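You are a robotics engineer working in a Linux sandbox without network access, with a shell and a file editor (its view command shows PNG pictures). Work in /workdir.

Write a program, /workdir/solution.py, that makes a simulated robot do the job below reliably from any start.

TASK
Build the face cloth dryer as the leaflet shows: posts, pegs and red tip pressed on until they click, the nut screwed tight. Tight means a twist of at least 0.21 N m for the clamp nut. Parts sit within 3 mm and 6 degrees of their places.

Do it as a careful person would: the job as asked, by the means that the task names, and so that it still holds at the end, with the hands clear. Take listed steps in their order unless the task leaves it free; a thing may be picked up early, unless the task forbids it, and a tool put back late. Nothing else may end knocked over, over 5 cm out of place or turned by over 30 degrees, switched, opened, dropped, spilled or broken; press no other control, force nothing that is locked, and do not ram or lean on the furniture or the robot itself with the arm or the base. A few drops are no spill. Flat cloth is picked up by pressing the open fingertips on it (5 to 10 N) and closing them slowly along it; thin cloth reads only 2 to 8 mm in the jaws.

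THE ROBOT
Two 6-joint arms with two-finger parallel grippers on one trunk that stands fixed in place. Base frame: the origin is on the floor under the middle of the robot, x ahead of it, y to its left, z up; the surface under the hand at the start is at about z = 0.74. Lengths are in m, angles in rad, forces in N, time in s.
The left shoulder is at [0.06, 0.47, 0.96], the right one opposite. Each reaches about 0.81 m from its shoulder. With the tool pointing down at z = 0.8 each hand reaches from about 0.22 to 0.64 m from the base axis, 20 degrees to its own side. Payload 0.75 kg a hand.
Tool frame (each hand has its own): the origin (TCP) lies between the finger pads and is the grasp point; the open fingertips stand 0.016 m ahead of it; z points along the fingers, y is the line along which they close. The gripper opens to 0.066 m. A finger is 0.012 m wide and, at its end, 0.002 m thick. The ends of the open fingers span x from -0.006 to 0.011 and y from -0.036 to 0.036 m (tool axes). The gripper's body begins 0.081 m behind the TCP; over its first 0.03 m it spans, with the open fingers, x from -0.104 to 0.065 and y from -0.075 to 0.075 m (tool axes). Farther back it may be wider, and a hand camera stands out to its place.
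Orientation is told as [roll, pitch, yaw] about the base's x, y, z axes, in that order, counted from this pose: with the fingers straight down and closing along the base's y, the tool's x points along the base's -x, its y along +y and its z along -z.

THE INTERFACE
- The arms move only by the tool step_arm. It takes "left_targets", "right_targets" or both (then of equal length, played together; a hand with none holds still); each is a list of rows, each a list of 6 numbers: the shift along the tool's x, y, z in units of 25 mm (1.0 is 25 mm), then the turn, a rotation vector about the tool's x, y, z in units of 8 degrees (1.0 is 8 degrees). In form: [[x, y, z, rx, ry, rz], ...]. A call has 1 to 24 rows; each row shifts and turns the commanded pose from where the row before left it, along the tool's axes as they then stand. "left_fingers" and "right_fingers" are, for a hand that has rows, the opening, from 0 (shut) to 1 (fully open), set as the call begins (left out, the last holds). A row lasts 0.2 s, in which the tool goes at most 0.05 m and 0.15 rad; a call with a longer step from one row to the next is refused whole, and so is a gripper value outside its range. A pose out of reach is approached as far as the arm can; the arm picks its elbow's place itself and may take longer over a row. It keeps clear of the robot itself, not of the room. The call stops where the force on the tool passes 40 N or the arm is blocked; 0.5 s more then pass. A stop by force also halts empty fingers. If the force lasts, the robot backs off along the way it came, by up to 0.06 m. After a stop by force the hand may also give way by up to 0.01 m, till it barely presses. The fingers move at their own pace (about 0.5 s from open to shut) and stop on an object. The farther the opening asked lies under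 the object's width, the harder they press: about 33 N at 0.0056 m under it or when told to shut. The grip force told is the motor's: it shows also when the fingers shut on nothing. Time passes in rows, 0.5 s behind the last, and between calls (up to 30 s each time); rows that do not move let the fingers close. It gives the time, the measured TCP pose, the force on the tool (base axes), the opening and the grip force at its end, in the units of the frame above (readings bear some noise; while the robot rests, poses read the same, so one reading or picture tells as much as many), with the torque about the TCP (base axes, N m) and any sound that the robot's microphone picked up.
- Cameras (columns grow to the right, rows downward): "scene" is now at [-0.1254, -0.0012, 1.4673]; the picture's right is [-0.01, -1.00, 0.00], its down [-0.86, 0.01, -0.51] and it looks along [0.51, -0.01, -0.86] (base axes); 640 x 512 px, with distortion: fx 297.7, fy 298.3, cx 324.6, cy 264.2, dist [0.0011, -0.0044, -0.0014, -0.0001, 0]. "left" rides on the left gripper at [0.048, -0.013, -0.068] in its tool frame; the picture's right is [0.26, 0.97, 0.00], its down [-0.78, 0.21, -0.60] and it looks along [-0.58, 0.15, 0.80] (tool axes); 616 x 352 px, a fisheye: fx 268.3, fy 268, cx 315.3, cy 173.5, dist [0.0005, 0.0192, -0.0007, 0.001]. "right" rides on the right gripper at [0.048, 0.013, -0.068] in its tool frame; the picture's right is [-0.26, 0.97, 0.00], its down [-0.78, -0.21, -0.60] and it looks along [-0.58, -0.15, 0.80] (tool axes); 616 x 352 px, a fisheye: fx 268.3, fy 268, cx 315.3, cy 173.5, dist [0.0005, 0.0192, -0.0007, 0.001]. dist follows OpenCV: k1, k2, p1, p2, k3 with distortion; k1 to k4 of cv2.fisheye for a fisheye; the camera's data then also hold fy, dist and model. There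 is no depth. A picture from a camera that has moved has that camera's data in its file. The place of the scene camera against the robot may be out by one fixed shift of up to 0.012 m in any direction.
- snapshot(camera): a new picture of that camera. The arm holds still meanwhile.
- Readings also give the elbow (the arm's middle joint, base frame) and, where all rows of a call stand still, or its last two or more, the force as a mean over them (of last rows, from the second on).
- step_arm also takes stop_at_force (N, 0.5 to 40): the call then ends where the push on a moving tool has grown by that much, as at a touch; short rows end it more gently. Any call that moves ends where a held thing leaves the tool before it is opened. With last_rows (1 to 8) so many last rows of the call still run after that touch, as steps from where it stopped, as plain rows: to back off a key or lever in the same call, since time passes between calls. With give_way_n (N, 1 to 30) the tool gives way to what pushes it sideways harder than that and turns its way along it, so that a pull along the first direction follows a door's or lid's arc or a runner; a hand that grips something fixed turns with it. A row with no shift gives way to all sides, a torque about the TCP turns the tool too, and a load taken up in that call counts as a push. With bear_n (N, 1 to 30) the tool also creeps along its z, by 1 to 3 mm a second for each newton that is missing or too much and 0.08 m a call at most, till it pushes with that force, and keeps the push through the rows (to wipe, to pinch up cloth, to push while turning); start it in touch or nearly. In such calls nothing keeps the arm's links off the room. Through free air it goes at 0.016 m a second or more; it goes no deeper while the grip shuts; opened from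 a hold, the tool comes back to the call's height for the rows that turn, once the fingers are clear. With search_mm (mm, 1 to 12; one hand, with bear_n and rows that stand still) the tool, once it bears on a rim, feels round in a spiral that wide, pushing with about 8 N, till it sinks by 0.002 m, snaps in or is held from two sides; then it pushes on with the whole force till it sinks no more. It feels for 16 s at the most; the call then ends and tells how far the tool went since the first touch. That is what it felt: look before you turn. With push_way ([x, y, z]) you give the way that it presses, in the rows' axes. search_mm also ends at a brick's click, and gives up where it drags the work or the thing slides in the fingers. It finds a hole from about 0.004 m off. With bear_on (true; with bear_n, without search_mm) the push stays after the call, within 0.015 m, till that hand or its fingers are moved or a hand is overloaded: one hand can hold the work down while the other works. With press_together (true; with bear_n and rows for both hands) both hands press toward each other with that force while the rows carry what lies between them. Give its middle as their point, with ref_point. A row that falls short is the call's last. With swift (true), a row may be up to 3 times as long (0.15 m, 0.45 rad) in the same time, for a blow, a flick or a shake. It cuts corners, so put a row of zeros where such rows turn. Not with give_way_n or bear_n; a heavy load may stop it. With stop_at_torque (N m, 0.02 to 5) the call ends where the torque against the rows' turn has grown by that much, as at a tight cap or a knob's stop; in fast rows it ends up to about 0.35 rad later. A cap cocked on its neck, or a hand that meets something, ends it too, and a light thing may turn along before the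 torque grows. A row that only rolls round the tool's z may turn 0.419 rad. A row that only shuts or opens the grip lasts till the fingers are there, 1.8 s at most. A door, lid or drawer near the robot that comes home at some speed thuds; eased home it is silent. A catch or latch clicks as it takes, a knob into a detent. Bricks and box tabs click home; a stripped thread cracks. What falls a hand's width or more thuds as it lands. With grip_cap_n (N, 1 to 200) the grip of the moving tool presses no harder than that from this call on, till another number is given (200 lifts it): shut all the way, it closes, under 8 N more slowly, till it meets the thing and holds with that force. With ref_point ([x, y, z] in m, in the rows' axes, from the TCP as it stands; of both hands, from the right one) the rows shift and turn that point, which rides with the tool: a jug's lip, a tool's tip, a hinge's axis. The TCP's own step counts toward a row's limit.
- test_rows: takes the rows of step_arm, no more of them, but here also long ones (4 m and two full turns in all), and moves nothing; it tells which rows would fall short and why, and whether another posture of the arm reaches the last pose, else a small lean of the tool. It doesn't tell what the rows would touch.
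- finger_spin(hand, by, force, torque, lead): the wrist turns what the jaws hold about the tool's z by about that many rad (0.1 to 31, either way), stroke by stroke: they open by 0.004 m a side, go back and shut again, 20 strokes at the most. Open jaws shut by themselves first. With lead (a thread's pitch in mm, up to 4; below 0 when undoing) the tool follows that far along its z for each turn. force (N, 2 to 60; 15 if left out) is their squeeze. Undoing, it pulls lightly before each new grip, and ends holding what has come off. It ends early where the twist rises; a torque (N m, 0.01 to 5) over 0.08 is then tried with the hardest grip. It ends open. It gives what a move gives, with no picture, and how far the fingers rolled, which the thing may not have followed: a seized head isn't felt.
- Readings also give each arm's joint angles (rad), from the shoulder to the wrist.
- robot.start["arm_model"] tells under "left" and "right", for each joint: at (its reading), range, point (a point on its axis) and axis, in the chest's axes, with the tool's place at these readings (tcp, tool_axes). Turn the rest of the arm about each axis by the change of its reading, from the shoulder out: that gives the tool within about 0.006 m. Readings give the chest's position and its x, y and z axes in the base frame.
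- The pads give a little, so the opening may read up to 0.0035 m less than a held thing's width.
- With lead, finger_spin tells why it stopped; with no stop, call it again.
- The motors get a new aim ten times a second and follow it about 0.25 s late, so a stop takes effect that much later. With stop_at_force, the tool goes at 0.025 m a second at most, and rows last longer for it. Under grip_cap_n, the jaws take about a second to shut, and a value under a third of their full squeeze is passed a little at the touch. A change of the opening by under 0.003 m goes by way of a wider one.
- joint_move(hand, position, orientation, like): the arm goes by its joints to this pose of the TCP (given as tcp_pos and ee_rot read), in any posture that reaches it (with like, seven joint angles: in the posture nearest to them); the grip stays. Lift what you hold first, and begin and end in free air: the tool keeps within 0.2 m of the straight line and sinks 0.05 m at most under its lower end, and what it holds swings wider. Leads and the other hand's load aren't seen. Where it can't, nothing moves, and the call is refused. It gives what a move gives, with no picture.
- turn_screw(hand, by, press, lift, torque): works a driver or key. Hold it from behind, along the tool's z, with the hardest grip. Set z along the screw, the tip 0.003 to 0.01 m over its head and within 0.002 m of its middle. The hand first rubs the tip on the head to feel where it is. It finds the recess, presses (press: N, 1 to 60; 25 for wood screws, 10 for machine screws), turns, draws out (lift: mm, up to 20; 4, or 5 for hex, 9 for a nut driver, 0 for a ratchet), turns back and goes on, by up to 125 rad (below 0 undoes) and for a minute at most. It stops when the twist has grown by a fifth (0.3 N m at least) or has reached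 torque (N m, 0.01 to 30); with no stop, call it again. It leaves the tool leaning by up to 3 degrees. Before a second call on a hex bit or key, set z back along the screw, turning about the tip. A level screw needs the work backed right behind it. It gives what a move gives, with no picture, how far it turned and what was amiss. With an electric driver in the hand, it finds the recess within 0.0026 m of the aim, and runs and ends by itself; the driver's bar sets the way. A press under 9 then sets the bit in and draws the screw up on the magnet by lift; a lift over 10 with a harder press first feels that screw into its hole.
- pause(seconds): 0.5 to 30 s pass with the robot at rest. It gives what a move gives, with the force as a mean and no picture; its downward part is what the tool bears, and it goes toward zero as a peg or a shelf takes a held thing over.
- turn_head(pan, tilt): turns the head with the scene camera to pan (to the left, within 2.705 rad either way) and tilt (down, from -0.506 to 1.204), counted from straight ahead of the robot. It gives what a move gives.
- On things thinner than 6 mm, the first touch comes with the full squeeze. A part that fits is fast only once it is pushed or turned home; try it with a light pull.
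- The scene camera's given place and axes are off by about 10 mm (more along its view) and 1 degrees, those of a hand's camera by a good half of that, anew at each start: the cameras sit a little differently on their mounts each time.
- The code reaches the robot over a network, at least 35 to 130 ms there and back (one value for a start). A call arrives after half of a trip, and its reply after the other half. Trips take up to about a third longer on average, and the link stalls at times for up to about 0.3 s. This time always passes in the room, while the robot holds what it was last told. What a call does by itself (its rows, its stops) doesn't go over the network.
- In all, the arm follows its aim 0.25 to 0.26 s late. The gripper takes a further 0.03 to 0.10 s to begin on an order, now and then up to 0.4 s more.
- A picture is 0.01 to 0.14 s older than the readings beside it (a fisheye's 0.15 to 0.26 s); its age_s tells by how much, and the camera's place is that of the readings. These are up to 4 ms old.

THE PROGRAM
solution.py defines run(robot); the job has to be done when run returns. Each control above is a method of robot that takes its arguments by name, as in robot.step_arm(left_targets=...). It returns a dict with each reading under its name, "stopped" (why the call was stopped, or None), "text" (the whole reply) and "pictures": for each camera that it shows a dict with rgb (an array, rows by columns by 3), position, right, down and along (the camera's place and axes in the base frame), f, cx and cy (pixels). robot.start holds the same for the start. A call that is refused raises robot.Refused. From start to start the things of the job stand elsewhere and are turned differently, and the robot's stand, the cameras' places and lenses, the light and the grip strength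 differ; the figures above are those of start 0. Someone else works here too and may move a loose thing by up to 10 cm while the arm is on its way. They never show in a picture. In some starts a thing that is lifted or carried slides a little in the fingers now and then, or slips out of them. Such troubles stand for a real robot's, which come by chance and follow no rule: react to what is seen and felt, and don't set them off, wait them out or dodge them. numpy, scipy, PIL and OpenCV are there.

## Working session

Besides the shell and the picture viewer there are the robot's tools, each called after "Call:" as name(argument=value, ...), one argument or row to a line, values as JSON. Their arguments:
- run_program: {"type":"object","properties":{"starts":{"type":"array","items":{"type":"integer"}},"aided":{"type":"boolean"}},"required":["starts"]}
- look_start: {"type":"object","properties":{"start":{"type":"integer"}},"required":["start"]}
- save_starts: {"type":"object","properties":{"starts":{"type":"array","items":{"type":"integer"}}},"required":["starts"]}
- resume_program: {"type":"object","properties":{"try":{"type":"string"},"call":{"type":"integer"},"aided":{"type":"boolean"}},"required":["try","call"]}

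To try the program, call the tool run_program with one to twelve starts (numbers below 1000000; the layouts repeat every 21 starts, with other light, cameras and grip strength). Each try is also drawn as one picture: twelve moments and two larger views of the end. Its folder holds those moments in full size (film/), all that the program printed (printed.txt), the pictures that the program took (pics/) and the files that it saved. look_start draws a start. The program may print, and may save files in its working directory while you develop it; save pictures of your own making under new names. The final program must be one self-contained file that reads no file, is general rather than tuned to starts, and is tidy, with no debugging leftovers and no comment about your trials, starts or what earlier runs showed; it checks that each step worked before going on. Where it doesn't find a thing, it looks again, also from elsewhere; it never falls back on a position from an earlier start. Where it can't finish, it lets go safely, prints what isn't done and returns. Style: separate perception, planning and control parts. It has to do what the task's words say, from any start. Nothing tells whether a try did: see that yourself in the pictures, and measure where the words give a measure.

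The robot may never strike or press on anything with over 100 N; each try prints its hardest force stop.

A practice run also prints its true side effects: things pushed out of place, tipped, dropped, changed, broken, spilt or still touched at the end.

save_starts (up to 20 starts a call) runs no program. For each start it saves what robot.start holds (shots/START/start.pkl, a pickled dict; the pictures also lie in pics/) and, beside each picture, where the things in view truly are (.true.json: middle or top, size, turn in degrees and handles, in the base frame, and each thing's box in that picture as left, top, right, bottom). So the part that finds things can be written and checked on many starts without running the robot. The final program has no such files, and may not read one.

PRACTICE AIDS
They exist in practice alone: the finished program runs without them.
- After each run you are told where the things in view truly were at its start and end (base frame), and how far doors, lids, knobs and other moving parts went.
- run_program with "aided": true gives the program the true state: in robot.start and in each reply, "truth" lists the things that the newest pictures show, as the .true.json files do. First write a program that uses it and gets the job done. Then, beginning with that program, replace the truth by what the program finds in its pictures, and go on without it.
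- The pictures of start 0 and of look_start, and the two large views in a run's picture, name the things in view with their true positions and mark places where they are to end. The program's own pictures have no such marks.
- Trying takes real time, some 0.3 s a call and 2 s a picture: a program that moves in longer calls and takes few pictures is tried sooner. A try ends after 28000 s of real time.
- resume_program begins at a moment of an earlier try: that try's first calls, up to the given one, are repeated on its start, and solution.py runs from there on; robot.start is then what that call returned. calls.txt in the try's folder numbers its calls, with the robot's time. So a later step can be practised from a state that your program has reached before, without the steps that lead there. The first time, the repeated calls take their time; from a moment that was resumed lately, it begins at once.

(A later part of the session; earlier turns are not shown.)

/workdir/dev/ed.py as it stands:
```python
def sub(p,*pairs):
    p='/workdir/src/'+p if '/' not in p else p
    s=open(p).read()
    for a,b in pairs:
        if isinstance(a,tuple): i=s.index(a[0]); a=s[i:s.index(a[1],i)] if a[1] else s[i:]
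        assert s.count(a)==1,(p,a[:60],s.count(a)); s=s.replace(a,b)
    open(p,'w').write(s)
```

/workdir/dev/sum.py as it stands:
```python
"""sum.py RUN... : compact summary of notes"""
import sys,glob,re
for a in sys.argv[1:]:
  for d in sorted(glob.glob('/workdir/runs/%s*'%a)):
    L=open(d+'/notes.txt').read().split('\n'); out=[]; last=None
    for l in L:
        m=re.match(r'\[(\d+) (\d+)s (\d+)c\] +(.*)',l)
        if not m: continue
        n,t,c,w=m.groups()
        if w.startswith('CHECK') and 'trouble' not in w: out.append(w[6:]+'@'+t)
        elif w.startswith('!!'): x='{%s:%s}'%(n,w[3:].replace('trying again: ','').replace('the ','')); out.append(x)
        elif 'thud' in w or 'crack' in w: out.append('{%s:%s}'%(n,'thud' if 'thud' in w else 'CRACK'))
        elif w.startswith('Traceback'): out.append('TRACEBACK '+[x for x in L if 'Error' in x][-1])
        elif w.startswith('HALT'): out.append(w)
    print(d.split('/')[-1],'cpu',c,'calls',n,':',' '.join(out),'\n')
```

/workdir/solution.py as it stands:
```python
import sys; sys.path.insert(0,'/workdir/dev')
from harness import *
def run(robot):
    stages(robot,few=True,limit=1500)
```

Call:
run_program(
  starts=[0,2,4,5,6,8],
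)

```text
start 0: the program ran to its end; ended at 1138 s after 688 calls; force stops 0; side effects: dryer arm0 is still touched; picture: runs/021_start0/film.png
truly, at the start (base frame, m): dryer foot middle [0.587, -0.046, 0.758], turned -85.0 degrees; drip dish middle [0.577, 0.288, 0.757], turned 2.0 degrees; arm hub middle [0.663, 0.113, 0.766], turned 81.0 degrees; dryer arm middle [0.403, -0.279, 0.753], turned -86.0 degrees; dryer arm middle [0.343, -0.253, 0.745], turned 91.0 degrees; dryer arm middle [0.451, -0.291, 0.753], turned 148.0 degrees; dryer arm middle [0.319, -0.477, 0.742], turned -56.0 degrees; dryer arm middle [0.621, -0.257, 0.753], turned -68.0 degrees; dryer arm middle [0.404, -0.095, 0.745], turned -131.0 degrees; hub cover middle [0.467, 0.147, 0.756], turned 58.0 degrees; short post middle [0.468, 0.335, 0.814], turned -90.0 degrees; post coupler middle [0.416, 0.026, 0.759], turned -106.0 degrees; threaded post middle [0.468, 0.275, 0.829], turned -90.0 degrees; hanging peg middle [0.628, -0.379, 0.755], turned 73.0 degrees; hanging peg middle [0.558, -0.197, 0.747], turned 14.0 degrees; hanging peg middle [0.625, -0.2, 0.747], turned 67.0 degrees
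truly, at the end (base frame, m): dryer foot middle [0.39, -0.133, 0.758], turned -97.0 degrees; drip dish middle [0.39, -0.132, 0.761], turned 28.0 degrees; arm hub middle [0.39, -0.133, 1.002], turned 81.0 degrees; dryer arm middle [0.267, -0.475, 1.141], turned 7.0 degrees; dryer arm middle [0.481, -0.532, 0.745], turned -180.0 degrees; dryer arm middle [0.452, -0.291, 0.753], turned 148.0 degrees; dryer arm middle [0.402, -0.058, 1.005], turned 81.0 degrees; dryer arm middle [0.621, -0.257, 0.753], turned -68.0 degrees; dryer arm middle [0.46, -0.424, 0.753], turned 90.0 degrees; hub cover middle [0.457, -0.603, 0.748], turned -38.0 degrees; short post middle [0.39, -0.133, 0.821], turned -154.0 degrees; post coupler middle [0.39, -0.133, 0.89], turned -95.0 degrees; threaded post middle [0.39, -0.133, 0.973], turned -35.0 degrees; hanging peg middle [0.628, -0.379, 0.755], turned 73.0 degrees; hanging peg middle [0.558, -0.197, 0.747], turned 14.0 degrees; hanging peg middle [0.625, -0.2, 0.747], turned 67.0 degrees
open: [('arm', 1), ('cover', 1)]

start 2: the program ran to its end; ended at 870 s after 569 calls; force stops 0; side effects: none; picture: runs/021_start2/film.png
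truly, at the start (base frame, m): dryer foot middle [0.493, -0.015, 0.758], turned -90.0 degrees; drip dish middle [0.627, 0.374, 0.757], turned 7.0 degrees; arm hub middle [0.662, 0.069, 0.758], turned 69.0 degrees; dryer arm middle [0.367, -0.32, 0.753], turned -80.0 degrees; dryer arm middle [0.349, -0.036, 0.745], turned -66.0 degrees; dryer arm middle [0.532, -0.345, 0.753], turned 151.0 degrees; dryer arm middle [0.462, -0.198, 0.753], turned -55.0 degrees; dryer arm middle [0.333, -0.158, 0.745], turned -178.0 degrees; dryer arm middle [0.279, -0.27, 0.745], turned -78.0 degrees; hub cover middle [0.603, 0.19, 0.756], turned 176.0 degrees; short post middle [0.418, 0.385, 0.814], turned -90.0 degrees; post coupler middle [0.281, 0.248, 0.759], turned 131.0 degrees; threaded post middle [0.418, 0.325, 0.829], turned -90.0 degrees; hanging peg middle [0.499, -0.423, 0.755], turned 74.0 degrees; hanging peg middle [0.471, -0.15, 0.747], turned 29.0 degrees; hanging peg middle [0.617, -0.276, 0.755], turned -131.0 degrees
truly, at the end (base frame, m): dryer foot middle [0.342, 0.065, 0.758], turned -90.0 degrees; drip dish middle [0.342, 0.065, 0.761], turned -39.0 degrees; arm hub middle [0.342, 0.065, 1.002], turned 22.0 degrees; dryer arm middle [0.367, -0.32, 0.753], turned -80.0 degrees; dryer arm middle [0.467, -0.365, 0.753], turned 180.0 degrees; dryer arm middle [0.353, 0.14, 1.005], turned 82.0 degrees; dryer arm middle [0.463, -0.199, 0.753], turned -55.0 degrees; dryer arm middle [0.333, -0.158, 0.745], turned -178.0 degrees; dryer arm middle [0.332, -0.01, 1.005], turned -98.0 degrees; hub cover middle [0.342, 0.065, 1.023], turned 137.0 degrees; short post middle [0.342, 0.065, 0.821], turned -92.0 degrees; post coupler middle [0.342, 0.065, 0.89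], turned 142.0 degrees; threaded post middle [0.342, 0.065, 0.973], turned 82.0 degrees; hanging peg middle [0.499, -0.423, 0.755], turned 74.0 degrees; hanging peg middle [0.471, -0.15, 0.747], turned 29.0 degrees; hanging peg middle [0.617, -0.277, 0.755], turned -132.0 degrees
^^^^^^^^^^^^^^^^^^^^^^^^^
  File "/workdir/src/i_control.py", line 250, in _plan
    raise Trouble(f"there is no free way for the {hand.name} arm")
core.Trouble: there is no free way for the left arm

open: [('nut', 1), ('red tip', 1)]

start 4: the program ran to its end; ended at 1519 s after 861 calls; force stops 0; side effects: none; picture: runs/021_start4/film.png
truly, at the start (base frame, m): dryer foot middle [0.51, -0.103, 0.758], turned -88.0 degrees; drip dish middle [0.596, 0.273, 0.757], turned -176.0 degrees; arm hub middle [0.604, 0.056, 0.766], turned 157.0 degrees; dryer arm middle [0.345, -0.135, 0.745], turned 107.0 degrees; dryer arm middle [0.304, -0.319, 0.753], turned -37.0 degrees; dryer arm middle [0.522, -0.521, 0.753], turned -79.0 degrees; dryer arm middle [0.288, -0.45, 0.745], turned -80.0 degrees; dryer arm middle [0.343, -0.371, 0.753], turned 3.0 degrees; dryer arm middle [0.44, -0.253, 0.745], turned -154.0 degrees; hub cover middle [0.331, 0.0, 0.748], turned 123.0 degrees; short post middle [0.418, 0.285, 0.814], turned -90.0 degrees; post coupler middle [0.322, 0.375, 0.759], turned 121.0 degrees; threaded post middle [0.418, 0.225, 0.829], turned -90.0 degrees; hanging peg middle [0.27, -0.167, 0.747], turned -39.0 degrees; hanging peg middle [0.357, -0.528, 0.755], turned 76.0 degrees; hanging peg middle [0.545, -0.448, 0.755], turned 82.0 degrees
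truly, at the end (base frame, m): dryer foot middle [0.351, -0.093, 0.758], turned -85.0 degrees; drip dish middle [0.351, -0.092, 0.761], turned 133.0 degrees; arm hub middle [0.351, -0.093, 1.002], turned 155.0 degrees; dryer arm middle [0.413, -0.049, 1.005], turned 35.0 degrees; dryer arm middle [0.304, -0.319, 0.753], turned -37.0 degrees; dryer arm middle [0.522, -0.521, 0.753], turned -79.0 degrees; dryer arm middle [0.288, -0.45, 0.745], turned -80.0 degrees; dryer arm middle [0.343, -0.371, 0.753], turned 3.0 degrees; dryer arm middle [0.289, -0.136, 1.005], turned -145.0 degrees; hub cover middle [0.351, -0.092, 1.023], turned 127.0 degrees; short post middle [0.351, -0.093, 0.821], turned -27.0 degrees; post coupler middle [0.351, -0.093, 0.89], turned -81.0 degrees; threaded post middle [0.351, -0.093, 0.973], turned 157.0 degrees; hanging peg middle [0.471, -0.583, 0.747], turned -115.0 degrees; hanging peg middle [0.357, -0.528, 0.755], turned 76.0 degrees; hanging peg middle [0.545, -0.448, 0.755], turned 82.0 degrees
open: [('nut', 1), ('red tip', 1)]

start 5: the program ran to its end; ended at 1503 s after 1056 calls; force stops 0; side effects: none; picture: runs/021_start5/film.png
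truly, at the start (base frame, m): dryer foot middle [0.521, -0.012, 0.758], turned 98.0 degrees; drip dish middle [0.563, 0.342, 0.757], turned -91.0 degrees; arm hub middle [0.631, 0.198, 0.766], turned -89.0 degrees; dryer arm middle [0.579, -0.329, 0.753], turned -89.0 degrees; dryer arm middle [0.597, -0.206, 0.766], turned 136.0 degrees; dryer arm middle [0.341, 0.024, 0.745], turned 11.0 degrees; dryer arm middle [0.314, -0.26, 0.753], turned 173.0 degrees; dryer arm middle [0.505, -0.135, 0.745], turned -169.0 degrees; dryer arm middle [0.417, -0.272, 0.753], turned 66.0 degrees; hub cover middle [0.369, 0.156, 0.756], turned 111.0 degrees; short post middle [0.439, 0.388, 0.814], turned -91.0 degrees; post coupler middle [0.474, 0.466, 0.759], turned -178.0 degrees; threaded post middle [0.438, 0.328, 0.829], turned -91.0 degrees; hanging peg middle [0.357, -0.117, 0.747], turned 142.0 degrees; hanging peg middle [0.547, -0.455, 0.752], turned 35.0 degrees; hanging peg middle [0.474, -0.379, 0.78], turned 60.0 degrees
truly, at the end (base frame, m): dryer foot middle [0.351, 0.067, 0.758], turned 90.0 degrees; drip dish middle [0.351, 0.068, 0.761], turned -127.0 degrees; arm hub middle [0.631, 0.198, 0.766], turned -89.0 degrees; dryer arm middle [0.579, -0.329, 0.753], turned -89.0 degrees; dryer arm middle [0.597, -0.206, 0.766], turned 136.0 degrees; dryer arm middle [0.467, 0.586, 0.745], turned -60.0 degrees; dryer arm middle [0.314, -0.26, 0.753], turned 173.0 degrees; dryer arm middle [0.505, -0.135, 0.745], turned -169.0 degrees; dryer arm middle [0.417, -0.272, 0.753], turned 66.0 degrees; hub cover middle [0.384, 0.527, 0.748], turned 166.0 degrees; short post middle [0.351, 0.067, 0.821], turned -89.0 degrees; post coupler middle [0.351, 0.067,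 0.89], turned -155.0 degrees; threaded post middle [0.438, 0.329, 0.829], turned -91.0 degrees; hanging peg middle [0.357, -0.117, 0.747], turned 142.0 degrees; hanging peg middle [0.547, -0.455, 0.752], turned 35.0 degrees; hanging peg middle [0.474, -0.379, 0.78], turned 60.0 degrees
open: [('threaded post', 1), ('hub', 1)]

start 6: the program ran to its end; ended at 848 s after 593 calls; force stops 0; side effects: none; picture: runs/021_start6/film.png
truly, at the start (base frame, m): dryer foot middle [0.454, 0.017, 0.758], turned -92.0 degrees; drip dish middle [0.599, 0.411, 0.757], turned -92.0 degrees; arm hub middle [0.636, 0.016, 0.758], turned 139.0 degrees; dryer arm middle [0.333, -0.252, 0.766], turned -90.0 degrees; dryer arm middle [0.309, 0.0, 0.745], turned 73.0 degrees; dryer arm middle [0.424, -0.244, 0.753], turned -176.0 degrees; dryer arm middle [0.325, -0.125, 0.745], turned 90.0 degrees; dryer arm middle [0.512, -0.153, 0.748], turned 24.0 degrees; dryer arm middle [0.593, -0.252, 0.766], turned -90.0 degrees; hub cover middle [0.501, 0.201, 0.756], turned -94.0 degrees; short post middle [0.427, 0.42, 0.814], turned -91.0 degrees; post coupler middle [0.554, 0.303, 0.767], turned 29.0 degrees; threaded post middle [0.427, 0.36, 0.829], turned -91.0 degrees; hanging peg middle [0.623, -0.36, 0.753], turned 138.0 degrees; hanging peg middle [0.29, -0.441, 0.75], turned 42.0 degrees; hanging peg middle [0.412, -0.462, 0.75], turned -51.0 degrees
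truly, at the end (base frame, m): dryer foot middle [0.353, 0.092, 0.758], turned -93.0 degrees; drip dish middle [0.353, 0.093, 0.761], turned -142.0 degrees; arm hub middle [0.353, 0.092, 1.002], turned 147.0 degrees; dryer arm middle [0.333, -0.252, 0.766], turned -90.0 degrees; dryer arm middle [0.472, 0.559, 0.745], turned 119.0 degrees; dryer arm middle [0.291, 0.135, 1.007], turned 144.0 degrees; dryer arm middle [0.417, 0.051, 1.005], turned -32.0 degrees; dryer arm middle [0.512, -0.153, 0.748], turned 24.0 degrees; dryer arm middle [0.593, -0.252, 0.766], turned -90.0 degrees; hub cover middle [0.353, 0.091, 1.023], turned -110.0 degrees; short post middle [0.353, 0.092, 0.821], turned -92.0 degrees; post coupler middle [0.353, 0.092, 0.89], turned 24.0 degrees; threaded post middle [0.353, 0.092, 0.973], turned 85.0 degrees; hanging peg middle [0.623, -0.36, 0.753], turned 138.0 degrees; hanging peg middle [0.29, -0.441, 0.75], turned 42.0 degrees; hanging peg middle [0.412, -0.462, 0.75], turned -51.0 degrees
^^^^^^^^^^^^^^^^^^^^^^^^^
  File "/workdir/src/i_control.py", line 250, in _plan
    raise Trouble(f"there is no free way for the {hand.name} arm")
core.Trouble: there is no free way for the left arm

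open: [('nut', 1), ('red tip', 1)]

start 8: the program ran to its end; ended at 1667 s after 899 calls; force stops 0; side effects: dryer dish on the floor; picture: runs/021_start8/film.png
truly, at the start (base frame, m): dryer foot middle [0.407, -0.102, 0.758], turned 170.0 degrees; drip dish middle [0.621, 0.237, 0.757], turned -128.0 degrees; arm hub middle [0.368, 0.071, 0.763], turned 77.0 degrees; dryer arm middle [0.312, -0.335, 0.742], turned 58.0 degrees; dryer arm middle [0.435, -0.306, 0.766], turned -90.0 degrees; dryer arm middle [0.507, -0.522, 0.751], turned 60.0 degrees; dryer arm middle [0.538, -0.103, 0.745], turned -87.0 degrees; dryer arm middle [0.616, -0.137, 0.751], turned 85.0 degrees; dryer arm middle [0.643, -0.086, 0.745], turned 1.0 degrees; hub cover middle [0.477, 0.441, 0.748], turned 178.0 degrees; short post middle [0.484, 0.328, 0.814], turned -90.0 degrees; post coupler middle [0.42, 0.161, 0.767], turned -34.0 degrees; threaded post middle [0.484, 0.268, 0.829], turned -90.0 degrees; hanging peg middle [0.562, -0.374, 0.755], turned 127.0 degrees; hanging peg middle [0.639, -0.512, 0.752], turned 8.0 degrees; hanging peg middle [0.477, -0.484, 0.755], turned -130.0 degrees
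truly, at the end (base frame, m): dryer foot middle [0.393, -0.134, 0.758], turned 172.0 degrees; arm hub middle [0.368, 0.071, 0.763], turned 76.0 degrees; dryer arm middle [0.312, -0.335, 0.742], turned 58.0 degrees; dryer arm middle [0.451, -0.366, 0.766], turned -104.0 degrees; dryer arm middle [0.478, -0.596, 0.751], turned 50.0 degrees; dryer arm middle [0.538, -0.103, 0.745], turned -87.0 degrees; dryer arm middle [0.587, -0.379, 0.753], turned 161.0 degrees; dryer arm middle [0.416, -0.611, 0.753], turned -36.0 degrees; hub cover middle [0.556, -0.605, 0.755], turned 120.0 degrees; short post middle [0.485, 0.329, 0.814], turned -90.0 degrees; post coupler middle [0.42, 0.162, 0.767], turned -34.0 degrees; threaded post middle [0.485, 0.269, 0.829], turned -90.0 degrees; hanging peg middle [0.558, -0.463, 0.755], turned 113.0 degrees; hanging peg middle [0.601, -0.622, 0.751], turned 11.0 degrees; hanging peg middle [0.45, -0.549, 0.755], turned -147.0 degrees; hanging peg middle [0.648, -0.227, 0.747], turned -49.0 degrees
open: [('dish', 1), ('short post', 1)]
```

```bash
cd /workdir/dev; python sum.py 021
```

```text
021_start0 cpu 90 calls 685 : survey@173 {190:right hand is blocked} foot@405 dish1@447 {308:short post does not go in} shortpost1@607 coupler1@651 threadedpost1@732 hub1@781 {484:arm is not where it was seen} arm1@873 {620:arm does not go in} {630:arm has turned in fingers} {647:fingers missed arm} {685:arm has turned in fingers} {685:hands cannot meet to pass arm} {685:hands cannot meet to pass arm} {685:hands cannot meet to pass arm} {685:hands cannot meet to pass arm} {685:hands cannot meet to pass arm} {685:hands cannot meet to pass arm} {685:hands cannot meet to pass arm} {685:hands cannot meet to pass arm} 
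Traceback (most recent call last):
  File "/workdir/dev/sum.py", line 13, in <module>
    elif w.startswith('Traceback'): out.append('TRACEBACK '+[x for x in L if 'Error' in x][-1])
                                                            ~~~~~~~~~~~~~~~~~~~~~~~~~~~~~~^^^^
IndexError: list index out of range
```

```bash
cd /workdir/dev; sed -i "s/\[x for x in L if 'Error' in x\]\[-1\]/[x for x in L if 'Error' in x or x.startswith('core.')][-1]/" sum.py; python - <<'E'
from ed import sub
sub('/workdir/dev/sum.py',("' '.join(out),'\\n')","re.sub(r'(\\{\\d+:([^}]*)\\})(?: \\{\\d+:\\2\\})+',r'\\1*',' '.join(out)),'\\n')"))
E
python sum.py 021 | tail -n +3; cat /workdir/runs/021_start0/notes.txt | cut -c1-150 | head -150
```

```text
021_start2 cpu 132 calls 569 : survey@86 {63:red tip is not where it was seen} {109:right hand is blocked} foot@314 dish1@351 shortpost1@424 coupler1@477 threadedpost1@519 hub1@577 arm1@649 arm2@722 cover1@774 {558:thud}* {564:left hand is blocked} {569:there is no free way for left arm}* TRACEBACK core.Trouble: there is no free way for the left arm 

021_start4 cpu 103 calls 861 : survey@82 foot@329 {201:dish and foot are not seen as expected} dish1@382 {285:short post does not go in} shortpost1@509 {364:coupler does not go in}* coupler1@804 threadedpost1@849 {558:hub is not down on its seat} {571:there is no free way for right arm} {618:hub does not go in} hub1@1032 arm1@1120 arm2@1177 cover1@1238 {861:right arm cannot reach there} HALT time 

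021_start5 cpu 86 calls 1056 : survey@85 {91:right hand is blocked} {242:foot could not be brought to its place}* foot@550 {457:dish slipped out of left hand}* dish1@702 shortpost1@745 {629:coupler does not go in}* coupler1@1502 HALT time 

021_start6 cpu 222 calls 593 : survey@95 {217:foot could not be brought to its place} foot@316 dish1@360 shortpost1@412 coupler1@450 threadedpost1@517 hub1@576 arm1@629 arm2@698 cover1@753 {574:thud}* {589:nut is not on its seat} {593:a view is left out: there is no free way for left arm}* {593:there is no free way for left arm} {593:a view is left out: there is no free way for left arm}* {593:there is no free way for left arm} {593:a view is left out: there is no free way for left arm}* {593:there is no free way for left arm} {593:a view is left out: there is no free way for left arm}* {593:there is no free way for left arm} {593:a view is left out: there is no free way for left arm}* {593:there is no free way for left arm} {593:a view is left out: there is no free way for left arm}* {593:there is no free way for left arm} {593:a view is left out: there is no free way for left arm}* {593:there is no free way for left arm} {593:a view is left out: there is no free way for left arm}* {593:there is no free way for left arm} {593:a view is left out: there is no free way for left arm}* {593:there is no free way for left arm} {593:a view is left out: there is no free way for left arm}* {593:there is no free way for left arm} {593:a view is left out: there is no free way for left arm}* {593:there is no free way for left arm} TRACEBACK core.Trouble: there is no free way for the left arm 

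021_start8 cpu 91 calls 899 : survey@181 {91:thud} {95:dish is not where it was seen} {405:peg is not where it was seen} foot@874 {506:no dish is to be found}* HALT time 

[47 84s 32c]  search ['peg', 'peg', 'peg'] [ 0.293 -0.658] [0.777 0.532]
[77 173s 37c] CHECK survey
[77 173s 37c] site [ 0.393 -0.131  0.74 ] from [ 0.583 -0.05   0.74 ] [0.686, 0.475]
[77 173s 38c]  tidy arm [ 0.338 -0.256  0.745] lane
[80 185s 39c]   look arm 0.80 [-0.6  0.7 -0.2  0.4  0.5 -0.2]
[84 190s 39c]   grip arm right miss [-0.2  0.1  0.5] width 10.0/11.1
[93 208s 40c]  tidy arm [ 0.4   -0.098  0.745] lane
[97 216s 40c]   look arm 0.87 [-0.3  0.4  0.1  0.3  0.3 -0.2]
[102 223s 40c]   grip arm right miss [-1.   0.7 -0.8] width 8.9/9.9
[110 236s 41c]  tidy cover [0.464 0.145 0.757] later inf
[110 236s 43c]   ferry inf + 0.00
[110 236s 43c]   ferry 0.23 + 0.00
[113 244s 43c]   look cover 0.84 [-0.2  0.2 -0.4  0.3  0.2  2.1]
[117 250s 43c]   grip cover left miss [ 0.3 -0.3  1. ] width 37.1/36.4
[125 260s 44c]  tidy cover [ 0.367 -0.066  0.747] lane
[129 272s 44c]   look cover 0.71 [-0.5 -0.6  1.4 -0.2 -0.1 -0.1]
[135 279s 44c]   grip cover right miss [ 1.1 -1.   0.5] width 36.7/36.4
[143 291s 45c]  tidy nut [0.356 0.39  0.748] later inf
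[143 291s 50c]   ferry 0.16 + 0.00
[145 303s 50c]   look nut 0.83 [ 0.1 -0.2 -0.6  1.7 -2.8 -0.9]
[148 307s 50c]   grip nut left miss [ 0.1 -0.2 -0. ] width 30.9/31.0
[157 321s 51c]  tidy nut [ 0.346 -0.072  0.745] lane
[161 332s 52c]   look nut 0.83 [-0.8  0.7  0.5 -0.3  1.3  2.7]
[167 340s 52c]   grip nut right miss [-0.8  0.8  0.5] width 30.9/31.0
[179 358s 53c]   look foot 0.92 [-0.4  0.6  0.1  0.6 -0.5  0.2]
[185 365s 53c]   grip foot right miss [1.5 0.7 0.7] width 29.8/29.2
[188 376s 53c]       step_arm ['right hand out of reach, approached as far as the arm can: row 15 (row 15: joint 4 at its end (1 is at the sho']
[190 378s 53c] CHECK trouble190
[190 378s 53c] !! trying again: the right hand is blocked
[190 378s 53c] site [ 0.383 -0.138  0.74 ] from [ 0.383 -0.138  0.74 ] [0.689, 0.463]
[190 378s 54c]  tidy arm [ 0.398 -0.282  0.753] lane
[195 388s 55c]   look arm 0.76 [-0.4 -1.1  0.1  0.3 -1.4  0.1]
[201 396s 55c]   grip arm right miss [-0.4  1.4 -0.3] width 9.9/11.1
[208 405s 57c] CHECK foot
[208 405s 57c]  pick dish 0.72 left [[0.38, 0.0]]
[210 411s 57c]   look dish 0.75 [ 0.3 -0.9  0.1 -0.5  0.3  0.1]
[215 418s 57c]   grip dish left miss [0.3 0.  1.7] width 39.1/40.6
[223 430s 58c]   joint [0.74 0.79] [-0.2  0.7 -0.3  0.2  0.  -0.5] [ 3.   4.  -1.6  0.5  0.5  0.2] astray [-3.2  8.8 43.1 -0.6  0.4 -0.9]
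[226 432s 58c]   joint [0.75 0.71] [ 0.   0.  -0.  -0.   0.  -0.3] [ 0.1  0.2  0.3 -0.4  0.2  0.1] astray [ 0.4  1.7 27.5 -0.1 -0.7 -0.1]
[232 438s 58c]   before [-1.6 -0.6 29.1  0.   0.2  0. ]
[233 440s 58c]   lower  [ 0.3 -0.5 16.1 -0.1 -0.2 -0.2]
[234 442s 58c]   drive  [ 0.2  0.   0.3 -0.1 -0.  -0.1]
[235 444s 58c]   press  4 [ 0.7 -0.  -0.2 -0.1 -0.1 -0.3]
[240 447s 58c]   joint [0.71 0.81] [ 0.2 -0.3  0.2 -0.8 -0.3 -0.1] [ 0.1 -0.2 -0.1 -0.4 -0.4 -1.3] astray [0.6 0.1 0.2 0.1 0.  1.1]
[240 447s 58c]   RESULT dish True clicks 0 [0.6 0.1 0.2 0.1 0.  1.1]
[240 447s 58c] CHECK dish1
[240 447s 59c]  pick short post 0.47 left [[0.32, 0.18], [0.32, 0.18], [0.32, 0.18]]
[247 456s 59c]   look short post 0.90 [ 1.5  1.  -0.1  0.3 -0.9  0.4]
[254 465s 59c]   grip short post left miss [ 2.1 -0.7  0.3] width 17.7/19.0
[255 466s 59c]   direct 0.32 handover 1.67
[263 477s 60c]   joint [0.86 0.87] [-0.4  0.4  0.6  0.2  0.3 -0.1] [-0.1 -0.1 -0.1  0.1  0.2  0.7] astray [-0.2 -0.8 41.  -0.2 -0.1 -1.1]
[266 478s 60c]   joint [0.82 0.82] [-0.4  0.3  0.   0.1  0.2  0.1] [-0.5 -0.1  0.4 -0.3  0.1 -1.2] astray [-2.6  1.8 28.1 -0.3  0.2  1.3]
[272 485s 60c]   before [ 1.7  0.7 25.7  0.2 -0.2 -0.3]
[273 487s 60c]   lower  [ 3.2  2.9 22.1  0.6 -0.1 -0.3]
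[274 491s 60c]   stir   [-1.5  3.1 22.1  0.2  0.1 -0.3]
[275 495s 60c]   stir   [-2.3  2.8 22.1  0.4  0.2 -0.2]
[278 496s 61c]   joint [0.9  0.86] [-0.2  0.2  0.2  0.2  0.2 -0. ] [-0.3  0.7 -0.1  0.  -0.  -1.3] astray [-3.2 -2.7 23.7 -1.4  0.2  1.2]
[284 503s 61c]   before [-0.9 -0.  24.5 -0.1  0.3  0. ]
[285 505s 61c]   lower  [-0.1  0.6 21.   0.5  0.3 -0.2]
[286 509s 61c]   stir   [ 0.1  0.8 21.3  0.2  0.  -0. ]
[287 514s 61c]   stir   [ 0.2  1.5 21.3  0.3 -0.2 -0.2]
[290 515s 61c]   joint [0.85 0.87] [-0.7  0.8  0.1  1.   0.8 -0.1] [ 0.1 -0.2 -0.   0.1 -0.1 -1.9] astray [-0.5 -3.7 23.  -2.  -0.2  2.1]
[292 517s 61c]   before [-0.7 -0.1 25.   0.  -0.  -0.1]
[293 519s 61c]   lower  [-0.7  5.4 22.4  1.   0.1 -0.2]
[294 523s 61c]   stir   [-1.5  3.7 22.4  0.4  0.1 -0.2]
[295 528s 61c]   stir   [-14.2   4.6  22.6   0.3   0.4   0.8]
[298 529s 61c]   joint [0.85 0.88] [-0.   0.1  0.   0.1  0.1  0.1] [ 0.1  0.6  0.1  0.   0.1 -1.1] astray [-2.4 -0.  22.5 -0.9  0.1  1.3]
[304 536s 61c]   before [ 1.2 -0.5 25.1  0.  -0.5  0. ]
[305 538s 61c]   lower  [ 0.1  2.7 21.3  0.5 -0.1  0.1]
[306 542s 61c]   stir   [ 0.2  2.  21.   0.1 -0.1 -0.2]
[307 546s 61c]   stir   [ 0.3  2.  21.1  0.3 -0.1 -0.2]
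[308 548s 61c] CHECK trouble308
[308 548s 61c] !! trying again: the short post does not go in
[308 548s 61c]   direct 0.46 handover 1.52
[313 553s 62c]   joint [0.87 0.9 ] [-1.2  1.9  0.1  2.3  1.4 -0.1] [ 0.  -0.4 -0.  -0.1 -0.  -1.9] astray [-0.3 -4.4 32.2 -3.5  0.2  1.5]
[316 554s 62c]   joint [0.84 0.87] [ 0.2 -0.2 -0.2 -0.2 -0.2  0. ] [ 0.4 -0.1  0.1 -0.1 -0.1 -0.7] astray [-1.6 -0.  27.6 -0.1  0.2  0.9]
[322 561s 62c]   before [-1.  -0.8 23.6 -0.2  0.2  0.2]
[323 563s 62c]   lower  [ 0.1  2.  20.8  0.2 -0.  -0.2]
[324 567s 62c]   stir   [ 0.1  1.3 20.5 -0.1  0.1 -0.2]
[325 572s 62c]   stir   [ 0.2  1.6 20.4  0.2 -0.  -0.4]
[328 573s 62c]   joint [0.83 0.94] [-1.   1.6  0.4  1.9  1.1  0.1] [-0.2  0.1 -0.3  0.1  0.1 -3.3] astray [-0.7 -4.3 22.6 -2.8  0.1  3.4]
[334 580s 62c]   before [ 2.5  0.9 26.3  0.1 -1.1  0.4]
[335 582s 62c]   lower  [ 1.8  2.2 22.2  0.5 -0.7  0.7]
[336 586s 62c]   stir   [-1.   3.7 22.2  0.5  0.3 -0.3]
[337 590s 62c]   stir   [-10.7   3.   22.5   0.3   0.3   0.4]
[340 592s 63c]   joint [0.81 0.92] [-0.   0.  -0.   0.  -0.  -0.2] [ 0.   0.2  0.   0.1  0.  -1.4] astray [-1.4 -2.6 22.5 -1.   0.2  1.2]
[346 598s 63c]   before [-1.3 -0.4 23.1  0.1 -0.2  0.2]
[347 600s 63c]   lower  [-0.1 -0.3 15.5 -0.2  0.1 -0.4]
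[348 602s 63c]   drive  [-0.5 -0.   1.3 -0.3  0.2 -0.2]
[349 603s 63c]       step_arm ['heard: snap']
[349 603s 63c]   press  5 [-0.5 -0.2  0.2 -0.5  0.1 -0.6]
[354 607s 63c]   joint [0.8  0.97] [ 0.7  0.1 -0.2 -0.2 -0.5  0.4] [ 0.4  0.3 -0.7 -0.1 -0.   0.1] astray [-0.2 -0.3  0.9 -0.5  0.3 -0.6]
[354 607s 63c]   RESULT short post True clicks 1 [-0.2 -0.3  0.9 -0.5  0.3 -0.6]
[354 607s 63c] CHECK shortpost1
[354 607s 63c]  pick coupler 0.05 right [[0.07, 0.0]]
[360 620s 64c]   look coupler 0.94 [-0.1  0.1 -0.3 -0.3  0.3 -1.9]
[366 628s 64c]   grip coupler right miss [-1.3  0.7  0.4] width 26.0/26.8
[372 637s 64c]   joint [0.86 0.78] [-0.2 -0.4  1.  -0.4  0.1 -1.5] [ 0.5 -1.5  1.  -0.4 -0.4 -1.8] astray [ 2.4  2.7 31.9 -0.3 -1.   0.4]
[375 639s 65c]   joint [0.85 0.84] [-0.1 -0.   0.1  0.1  0.2 -1.2] [-1.3 -0.6  0.1 -0.4  0.5  2.3] astray [ 3.4  1.8 21.9 -0.3  0.1 -3.7]
[377 642s 65c]   before [-0.3  0.  19.  -0.   0.  -0. ]
[378 644s 65c]   lower  [-0.6  0.   9.5  0.1  0.2 -0.1]
[379 645s 65c]   drive  [-0.5 -0.1  1.5  0.1  0.5  0. ]
[380 646s 65c]   press  5 [-0.3 -0.1  1.3 -0.2  0.3  0.1]
[381 647s 65c]       step_arm ['heard: snap']
[381 647s 65c]   press  9 [-0.2 -0.   0.4 -0.1  0.4  0.1]
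[386 651s 65c]   joint [0.87 0.81] [ 0.  -0.  -0.1 -1.   0.8 -1. ] [ 0.5  0.3  0.1 -0.3  0.3 -0.4] astray [ 0.9  0.4  0.1  0.2 -0.2 -0.5]
[386 651s 65c]   RESULT coupler True clicks 1 [ 0.9  0.4  0.1  0.2 -0.2 -0.5]
[386 651s 65c] CHECK coupler1
[386 651s 65c]  pick threaded post 0.34 left [[0.18, 0.25], [0.18, 0.25], [0.18, 0.25]]
[390 660s 65c]   look threaded post 0.83 [-1.1  1.2  0.1  0.   0.  -0.4]
[396 668s 65c]   grip threaded post left miss [0.4 0.3 0.1] width 18.3/19.0
[397 670s 65c]   direct 0.18 handover 1.83
[403 682s 66c]   joint [0.8  0.86] [-0.6  1.3 -0.1  0.8  0.5  0.5] [-0.4 -0.7 -1.6 -0.4 -0.6 -0.7] astray [ 0.9 -3.7 31.5 -2.3 -0.3  0.9]
[406 684s 66c]   joint [0.81 0.86] [ 0.2 -0.2 -0.1 -0.3 -0.2 -0. ] [ 0.3 -0.4 -0.6  0.4 -0.4  1.2] astray [-0.5 -2.7 17.  -0.4 -0.6 -1.5]
[409 688s 66c]   before [ 0.4  0.3 19.5 -0.1 -0.1  0.1]
[410 690s 66c]   lower  [ 0.8  4.  16.7  0.9 -0.3  0.4]
[411 694s 66c]   stir   [ 1.1  1.1 16.6 -0.  -0.1 -0.1]
[412 698s 66c]   stir   [-7.5  2.2 16.5  0.6  0.3  0.4]
[415 699s 66c]   joint [0.81 0.84] [-0.   0.   0.  -0.1 -0.1 -0.1] [ 0.1 -0.1  0.6  0.7  0.4  0.3] astray [-1.7 -0.1 24.8  0.5  0.2 -0.5]
[421 706s 67c]   before [ 1.4  0.5 17.5 -0.4 -0.4 -0.2]
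[422 708s 67c]   lower  [ 1.5  1.9 16.4  0.6 -0.3  0.1]
[423 712s 67c]   stir   [-0.1 -0.4 14.6 -0.2  0.  -0.1]
[424 716s 67c]   stir   [ 0.2 -1.  12.6 -0.1  0.1 -0.2]
[427 717s 67c]   joint [0.81 0.8 ] [-0.2  0.6  0.   0.9  0.4 -0. ] [-0.3  0.3 -0.1  0.2  0.2 -1.8] astray [-0.7  0.1 24.9 -0.9  0.2  1.4]
[433 724s 67c]   before [ 1.5 -2.5 16.4 -0.6 -0.4 -0.2]
[434 726s 67c]   lower  [ 0.1 -1.   6.  -0.3 -0.3  0.1]
[435 727s 67c]   drive  [-0.4 -0.4  0.5  0.1  0.1  0. ]
[436 728s 67c]       step_arm ['heard: snap']
[436 728s 67c]   press  5 [-0.4 -0.9 -0.6 -0.1  0.2 -0.1]
[441 732s 67c]   joint [0.9  0.89] [ 0.2 -0.2  1.1  0.3  0.2  0. ] [ 0.1  0.3 -0.1 -0.2 -0.3  0.7] astray [-0.1 -0.3  0.7 -0.9  0.1 -0.7]
[441 732s 67c]   RESULT threaded post True clicks 1 [-0.1 -0.3  0.7 -0.9  0.1 -0.7]
[441 732s 67c] CHECK threadedpost1
[441 732s 67c]  pick hub 0.89 left [[0.2, 0.01]]
[447 740s 67c]   look hub 0.92 [-0.3  1.1 -0.5  0.1 -0.4  0.6]
[452 746s 68c]   grip hub left miss [ 2.2 -1.1  0.6] width 26.2/28.0
[461 761s 68c]   joint [0.84 0.88] [ 1.5 -1.5  0.   0.2  0.  -0.1] [ 2.7 -0.9 -1.  -0.3 -0.8 -2.7] astray [-2.2  0.4 83.9  1.5 -1.2  2.4]
[464 762s 68c]   joint [0.85 0.87] [ 0.1  0.   0.  -0.  -0.   0.2] [ 0.5 -0.  -0.1  0.1 -0.3 -0.7] astray [ 1.  -1.2 70.1  1.2 -0.7  1.1]
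[468 765s 69c]   joint [0.83 0.97] [ 0.   0.1  0.  -0.   0.   0.2] [-1.2  1.7 -0.   0.5 -0.   1.9] astray [-0.1 -0.4 45.5 -0.   0.8 -1.7]
[474 772s 69c]   before [ 0.9 -1.3 34.4  0.3 -0.3  0.2]
[475 774s 69c]   lower  [ 0.  -0.3 28.1  0.1  0.  -0.2]
[476 776s 69c]   drive  [ 0.3 -0.1  3.8 -0.1  0.7 -0.1]
[477 777s 69c]   press  4 [0.4 0.2 0.7 0.4 0.2 0.3]
[482 781s 69c]   joint [0.72 0.75] [-0.6  0.  -0.5 -0.7 -0.2 -0.2] [-2.2 -0.5  0.5 -0.5  0.7  0.5] astray [ 0.5  0.2 -0.   0.   0.4 -0.1]
[482 781s 69c]   RESULT hub True clicks 0 [ 0.5  0.2 -0.   0.   0.4 -0.1]
[482 781s 69c] CHECK hub1
[482 781s 72c]  pick arm 0.70 right [[1.43, 0.33], [1.43, 0.33], [1.43, 0.33]]
[484 789s 72c]   look arm 0.61 [ 0.3 -0.3  0.2  0.8  0.1 -0.3]
[484 789s 72c] CHECK trouble484
[484 789s 72c] !! trying again: the arm is not where it was seen
[484 789s 72c]  search ['arm'] [ 0.293 -0.62 ] [ 0.453 -0.34 ]
```

```bash
cd /workdir/runs; grep -l search_mm */calls.txt */solution.py 2>/dev/null | head; ls 021_start0; head -c 600 021_start0/calls.txt; cat ../dev/lib0.py; ls -d * | tr '\n' ' '
```

```text
aims.pkl
calls.txt
ck_arm1.pkl
ck_coupler1.pkl
ck_dish1.pkl
ck_foot.pkl
ck_hub1.pkl
ck_shortpost1.pkl
ck_survey.pkl
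ck_threadedpost1.pkl
ck_trouble190.pkl
ck_trouble308.pkl
ck_trouble484.pkl
ck_trouble620.pkl
ck_trouble630.pkl
ck_trouble647.pkl
ck_trouble685.pkl
film
film.png
fits.pkl
log.pkl
n0
notes.txt
pics
printed.txt
solution.py
1 1.7 s joint_move
2 5.3 s step_arm
3 6.2 s joint_move
4 8.8 s step_arm
5 10.0 s turn_head
6 10.1 s snapshot
7 14.5 s step_arm
8 14.7 s snapshot
9 17.3 s step_arm
10 17.4 s snapshot
11 19.0 s step_arm
12 21.6 s step_arm
13 21.7 s snapshot
14 24.6 s step_arm
15 24.8 s snapshot
16 28.5 s step_arm
17 28.6 s snapshot
18 34.1 s step_arm
19 35.5 s step_arm
20 35.6 s snapshot
21 38.3 s step_arm
22 38.4 s snapshot
23 42.1 s step_arm
24 45.2 s step_arm
25 45.3 s snapshot
26 48.2 s step_arm
27 48.3 s snapshot
28 52.2 s step_arm
29 52.3 s snapshot
30 54.7 s step_arm
31 54.8 s snapshot
32 57.7 s step_arm
import numpy as np, os, sys, time, json, pickle
from scipy.spatial.transform import Rotation as Rot
np.set_printoptions(precision=4,suppress=True,linewidth=200)
R0=np.diag([-1.,1,-1])
def pose(r,h):
    return np.array(r[h+'_tcp_pos']), Rot.from_euler('xyz',r[h+'_ee_rot']).as_matrix()@R0
def rpy(a): return Rot.from_euler('xyz',a).as_matrix()@R0
def rows_to(p,R,p1,R1,n=None,step=0.04,ang=0.13):
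    rv=Rot.from_matrix(R.T@R1).as_rotvec()
    if n is None: n=max(1,int(np.ceil(max(np.linalg.norm(p1-p)/step,np.linalg.norm(rv)/ang))))
    rows=[];Rc=R
    for i in range(n):
        d=Rc.T@(p1-p)/n
        rows.append([float(x) for x in list(d/0.025)+list(np.degrees(rv/n)/8)])
        Rc=Rc@Rot.from_rotvec(rv/n).as_matrix()
    return rows
class Log:
    def __init__(s,robot):
        s._r=robot; s.start=robot.start; s.Refused=robot.Refused; s.last=robot.start
        s._f=open('log.pkl','wb'); pickle.dump(('start',{},robot.start),s._f); s._f.flush()
    def __getattr__(s,n):
        f=getattr(s._r,n)
        def g(**k):
            r=f(**k)
            if 'left_tcp_pos' in r: s.last=r
            pickle.dump((n,k,r),s._f); s._f.flush()
            return r
        return g
def load(d):
    f=open(d+'/log.pkl','rb'); out=[]
    while True:
        try: out.append(pickle.load(f))
        except EOFError: return out
def extra(r):
    return [l[:110] for l in r['text'].split('\n') if not l.startswith(('left_','right_','chest','head','time','left joints','right joints','stops so far'))]
002_start1 003_start0 004_start0 005_start0 006_start0 007_start0 007_start1 007_start2 007_start3 008_start0 008_start21 008_start42 009_start0 010_start0 011_start0 012_start0 013_start0 014_start0 015_start0 016_start0 017_start0 018_start0 019_start0 020_start1 020_start10 020_start11 020_start12 020_start2 020_start3 020_start4 020_start5 020_start6 020_start7 020_start8 020_start9 021_start0 021_start2 021_start4 021_start5 021_start6 021_start8 
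```

```bash
cd /workdir/runs; grep -E "before|lower|stir|joint|grip" 021_start5/notes.txt | awk -F'c] ' '$1 ~ /\[(5[6-9][0-9]|6[0-9][0-9]) /' | cut -c1-140 | head -48
```

```text
[561 737s 64c]   before [ 0.1  0.1 24.5 -0.1  0.1 -0. ]
[562 739s 64c]   lower  [ 0.1  0.1 16.3 -0.1  0.1  0. ]
[569 745s 64c]   joint [0.73 0.77] [ 0.1  0.   0.1 -0.2 -0.  -0.6] [ 0.3  0.2 -0.1 -0.2 -0.   0.8] astray [ 0.2 -0.1  1.   0.  -0.1 -1.4]
[578 758s 65c]   grip coupler left miss [-0.9 -0.1  0.1] width 26.2/26.8
[586 770s 65c]   joint [0.64 0.86] [-0.4  0.3  0.4 -0.5 -0.2 -0.1] [ 0.2 -0.1 -0.7  0.  -0.1  1. ] astray [ 2.4 -0.2 33.4  0.1 -0.2 -1.3]
[589 772s 66c]   joint [0.66 0.83] [-0.   0.1  0.1  0.2  0.  -1.6] [-0.7 -0.5  0.1 -0.1  0.1  0.2] astray [ 2.4 -1.2 21.5 -0.  -0.8 -1.9]
[592 775s 66c]   before [ 0.6 -0.1 18.7 -0.  -0.1  0.1]
[593 777s 66c]   lower  [-1.2 -1.8 14.5 -0.3  0.7  0. ]
[594 781s 66c]   stir   [-0.8 -1.6 14.7 -0.2  0.5  0.2]
[595 785s 66c]   stir   [-0.8 -1.6 14.6 -0.4  0.3  0.3]
[598 786s 66c]   joint [0.62 0.79] [-0.6  0.7  0.1  2.2  1.9 -0.2] [ 0.8  0.2  0.3 -0.  -0.1  0. ] astray [ 0.3  0.2 21.7  2.3 -2.5 -0.2]
[602 791s 66c]   before [-0.1  0.4 19.8  0.2  0.1 -0. ]
[603 792s 66c]   lower  [-0.8 -0.5 14.4 -0.2  0.3 -0.1]
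[604 797s 66c]   stir   [-0.6 -0.8 14.5 -0.1  0.3 -0. ]
[605 801s 66c]   stir   [-0.7 -0.9 14.5 -0.   0.2  0.1]
[608 802s 66c]   joint [0.64 0.8 ] [-0.3  0.5  0.3  1.1  0.3  0.8] [-0.4  0.2  0.2  0.1  0.4 -0.1] astray [-0.  -0.4 21.5 -0.  -1.3  0.8]
[614 808s 66c]   before [ 1.4  1.5 17.8  0.4 -0.2  0. ]
[615 810s 66c]   lower  [-1.9 -1.6 14.  -0.4  0.4  0.3]
[616 814s 66c]   stir   [-1.4 -1.4 14.3 -0.2  0.3  0.2]
[617 818s 66c]   stir   [-1.3 -1.5 14.2 -0.3  0.3  0.1]
[620 819s 67c]   joint [0.63 0.83] [-1.3  1.3  0.2  4.   4.6 -1.3] [ 0.3 -0.1 -0.3 -0.1 -0.2 -0.2] astray [ 0.7  0.2 22.2  5.  -4.7 -0.9]
[625 824s 67c]   before [ 0.3  0.1 17.8  0.  -0.1  0.1]
[626 826s 67c]   lower  [-1.3 -0.6 14.5 -0.2  0.2  0.2]
[627 830s 67c]   stir   [-1.1 -0.8 14.7 -0.2  0.1  0. ]
[628 834s 67c]   stir   [-1.1 -1.  14.5 -0.1  0.2  0. ]
[634 847s 67c]   joint [0.67 0.78] [-0.6  0.5  0.1  1.9  1.5 -0.3] [ 0.5 -0.4  0.1 -0.2 -0.3 -0.1] astray [ 2.3  0.4 33.1  2.  -2.9 -0.5]
[637 848s 68c]   joint [0.73 0.77] [-0.1 -0.1  0.1 -0.5  0.   0.8] [-0.6 -0.1  0.5 -0.   0.  -0.1] astray [ 0.8 -0.8 20.4  0.5 -0.2  0.7]
[639 851s 68c]   before [-0.4 -0.3 20.2  0.   0.1  0.1]
[640 853s 68c]   lower  [-1.  -1.  14.  -0.   0.4  0.5]
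[641 857s 68c]   stir   [-0.8 -1.1 14.3  0.1  0.2 -0.1]
[642 861s 68c]   stir   [-0.9 -1.4 14.3 -0.   0.2  0. ]
[645 862s 68c]   joint [0.72 0.8 ] [-0.3  0.5  0.1  1.1  0.9  0.6] [ 0.2  0.2 -0.3  0.   0.1  0.1] astray [-0.6 -0.3 22.4  1.2 -1.5  0.7]
[648 866s 68c]   before [ 0.2  0.4 18.4  0.2 -0.1 -0.1]
[649 867s 68c]   lower  [-1.4 -1.1 14.4 -0.1  0.5 -0.3]
[650 871s 68c]   stir   [-1.1 -0.9 14.7 -0.1  0.1 -0. ]
[651 876s 68c]   stir   [-1.1 -0.8 14.7 -0.1 -0.1  0.1]
[654 877s 68c]   joint [0.68 0.88] [-0.4  0.4  0.1  1.3  1.3  0.5] [-0.5  0.2 -0.1  0.2  0.2  0. ] astray [-0.4 -0.4 23.1  1.4 -1.3  0.5]
[660 883s 69c]   before [ 1.  -0.4 18.9  0.1 -0.2  0.2]
[661 885s 69c]   lower  [-1.4 -1.1 14.7 -0.5  0.5  0.2]
[662 889s 69c]   stir   [-1.  -1.  14.9 -0.1  0.   0.2]
[663 893s 69c]   stir   [-1.2 -1.  15.   0.1  0.2 -0. ]
[666 894s 69c]   joint [0.73 0.79] [-0.6  0.7  0.1  2.2  1.8  0.3] [ 0.9 -0.2  0.5 -0.2 -0.4 -0.1] astray [ 0.1 -2.7 22.   2.2 -3.2  0.8]
[668 896s 69c]   before [ 0.2  0.1 19.6 -0.2 -0.1 -0. ]
[669 898s 69c]   lower  [-1.5 -1.2 14.1 -0.2  0.6 -0.2]
[670 902s 69c]   stir   [-0.9 -1.3 14.4  0.2  0.1 -0.1]
[671 906s 69c]   stir   [-1.3 -1.7 14.6 -0.1  0.2  0.1]
[676 910s 70c]   joint [0.73 0.83] [-0.5  0.5  0.   1.8  1.6  0.8] [-0.9  0.4 -0.7  0.3  0.4 -0.1] astray [ 1.2 -0.1 33.1  1.5 -2.2  1.1]
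[679 912s 70c]   joint [0.71 0.83] [-0.   0.1  0.   0.  -0.   1.6] [-0.8  0.2  0.5  0.3  0.4 -0.2] astray [ 0.7 -0.7 23.2 -0.5 -0.4  1.5]
```

```bash
cd /workdir/dev; cat fv.py; python fv.py 021_start5 589 598 620 z=330; grep -E "RESULT coupler" -B12 ../runs/021_start5/notes.txt | cut -c1-140
```

```text
"""usage: fv.py RUN n1 n2 ... [z=size] : draws the fits that ended at these call numbers"""
from harness import *
def fits(d):
    f=open(d+'/fits.pkl','rb'); out=[]
    while True:
        try: out.append(pickle.load(f))
        except EOFError: return out
def rundir(r): return glob.glob('/workdir/runs/%s*'%r)[0]
class Replay:
    def __init__(s,r):
        s.d=rundir(r); s.L=load(s.d); s.F=fits(s.d)
        ck=glob.glob(s.d+'/ck_*.pkl'); st=s.L[0][2]
        n0=int(open(s.d+'/n0').read()) if os.path.exists(s.d+'/n0') else int(open(s.d+'/notes.txt').read().split()[0][1:])
        s.n0=n0; s.B=Builder(Fake(pickle.load(open('/workdir/shots/0/start.pkl','rb'))))
        s.parts=[p for ps in s.B.world.parts.values() for p in ps]
    def call(s,n): return s.L[n-s.n0]
    def fit(s,n,when='after'):
        f=next(f for f in s.F if f['n']==n); restore(s.B,f[when]); H=s.B.world.hands; pics=[]
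        for h,q,op,jit in f['pics']:
            m=n
            while H[h].name not in s.call(m)[2].get('pictures',{}): m-=1
            p=Picture(s.call(m)[2]['pictures'][H[h].name],H[h].rig,q,op,H[h].other.bodies())
            if when=='after': p.jitter=jit
            pics.append(p)
        return f,pics,[s.parts[i] for i in f['doubts']]
if __name__=='__main__':
    R=Replay(sys.argv[1]); o=dict(a.split('=') for a in sys.argv[2:] if '=' in a); ims=[];lab=[]
    for n in [int(a) for a in sys.argv[2:] if '=' not in a]:
        f,pics,bodies=R.fit(n,'before' if o.get('redo') else o.get('when','after'))
        if o.get('redo'):
            old=[b.pose for b in bodies]; t=time.time(); r=R.B.scout.measure(pics,dict(zip(bodies,f['doubts'].values())),**f['k'])
            print(n,np.round(f['r'],2),np.round(r,2),*[np.round(offset(b.pose,T)/([MM]*3+[DEG]*3),1) for b,T in zip(bodies,old)],'%.1fs'%(time.time()-t))
        for p in pics:
            box='auto'
            if 'w' in o:
                c=p.project(apply(bodies[0].pose,np.array(eval(o.get('at','[0,0,0]')))*MM)[None])[0].astype(int); w=int(o['w'])//2
                c=np.clip(c,w,p.size-w); box=(c[0]-w,c[1]-w,c[0]+w,c[1]+w)
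            if o.get('full'): box=None
            ims.append(draw(p,[] if o.get('raw') else bodies,float(o.get('z',400)),box,gamma=float(o.get('g',.7)),others=R.B.world.things())); lab.append(n)
    mosaic(ims,int(o.get('c',4)),'/workdir/v/a.png',lab)
[1039 1480s 86c]   before [ 0.2  0.3 18.8  0.1  0.1  0.1]
[1040 1482s 86c]   lower  [-0.4 -0.2 13.9 -0.3  0.5 -0.3]
[1041 1486s 86c]   stir   [-0.3 -0.2 13.2  0.3 -0.7  0.5]
[1042 1490s 86c]   stir   [-0.2 -0.2 12.7  0.3 -0.6  0.7]
[1045 1491s 86c]   joint [0.73 0.87] [ 0.  -0.  -0.  -0.1  0.1 -0.8] [ 0.1  0.8  0.3  0.3 -0.  -0. ] astray [ 0.  -0.4 13.8  0.3 -1.  -0.5]
[1047 1494s 86c]   before [-0.1 -0.4 17.6 -0.2 -0.1  0.2]
[1048 1495s 86c]   lower  [-0.5 -0.2 12.  -0.3  0.1  0. ]
[1049 1497s 86c]   drive  [-0.5 -0.1  4.8 -0.3  0.1  0.2]
[1050 1498s 86c]   press  5 [-0.3  0.1  1.6  0.5 -0.5  0.4]
[1051 1499s 86c]       step_arm ['heard: snap']
[1051 1499s 86c]   press  9 [-0.   0.1 -0.3  0.5 -0.5  0.5]
[1056 1502s 86c]   joint [0.79 0.9 ] [ 1.1  0.4 -0.3  0.1 -1.2 -0.3] [ 0.6  0.6  0.   0.2  0.  -0. ] astray [-0.  -0.2 -0.5  0.2  0.1  0.7]
[1056 1502s 86c]   RESULT coupler True clicks 1 [-0.  -0.2 -0.5  0.2  0.1  0.7]
```

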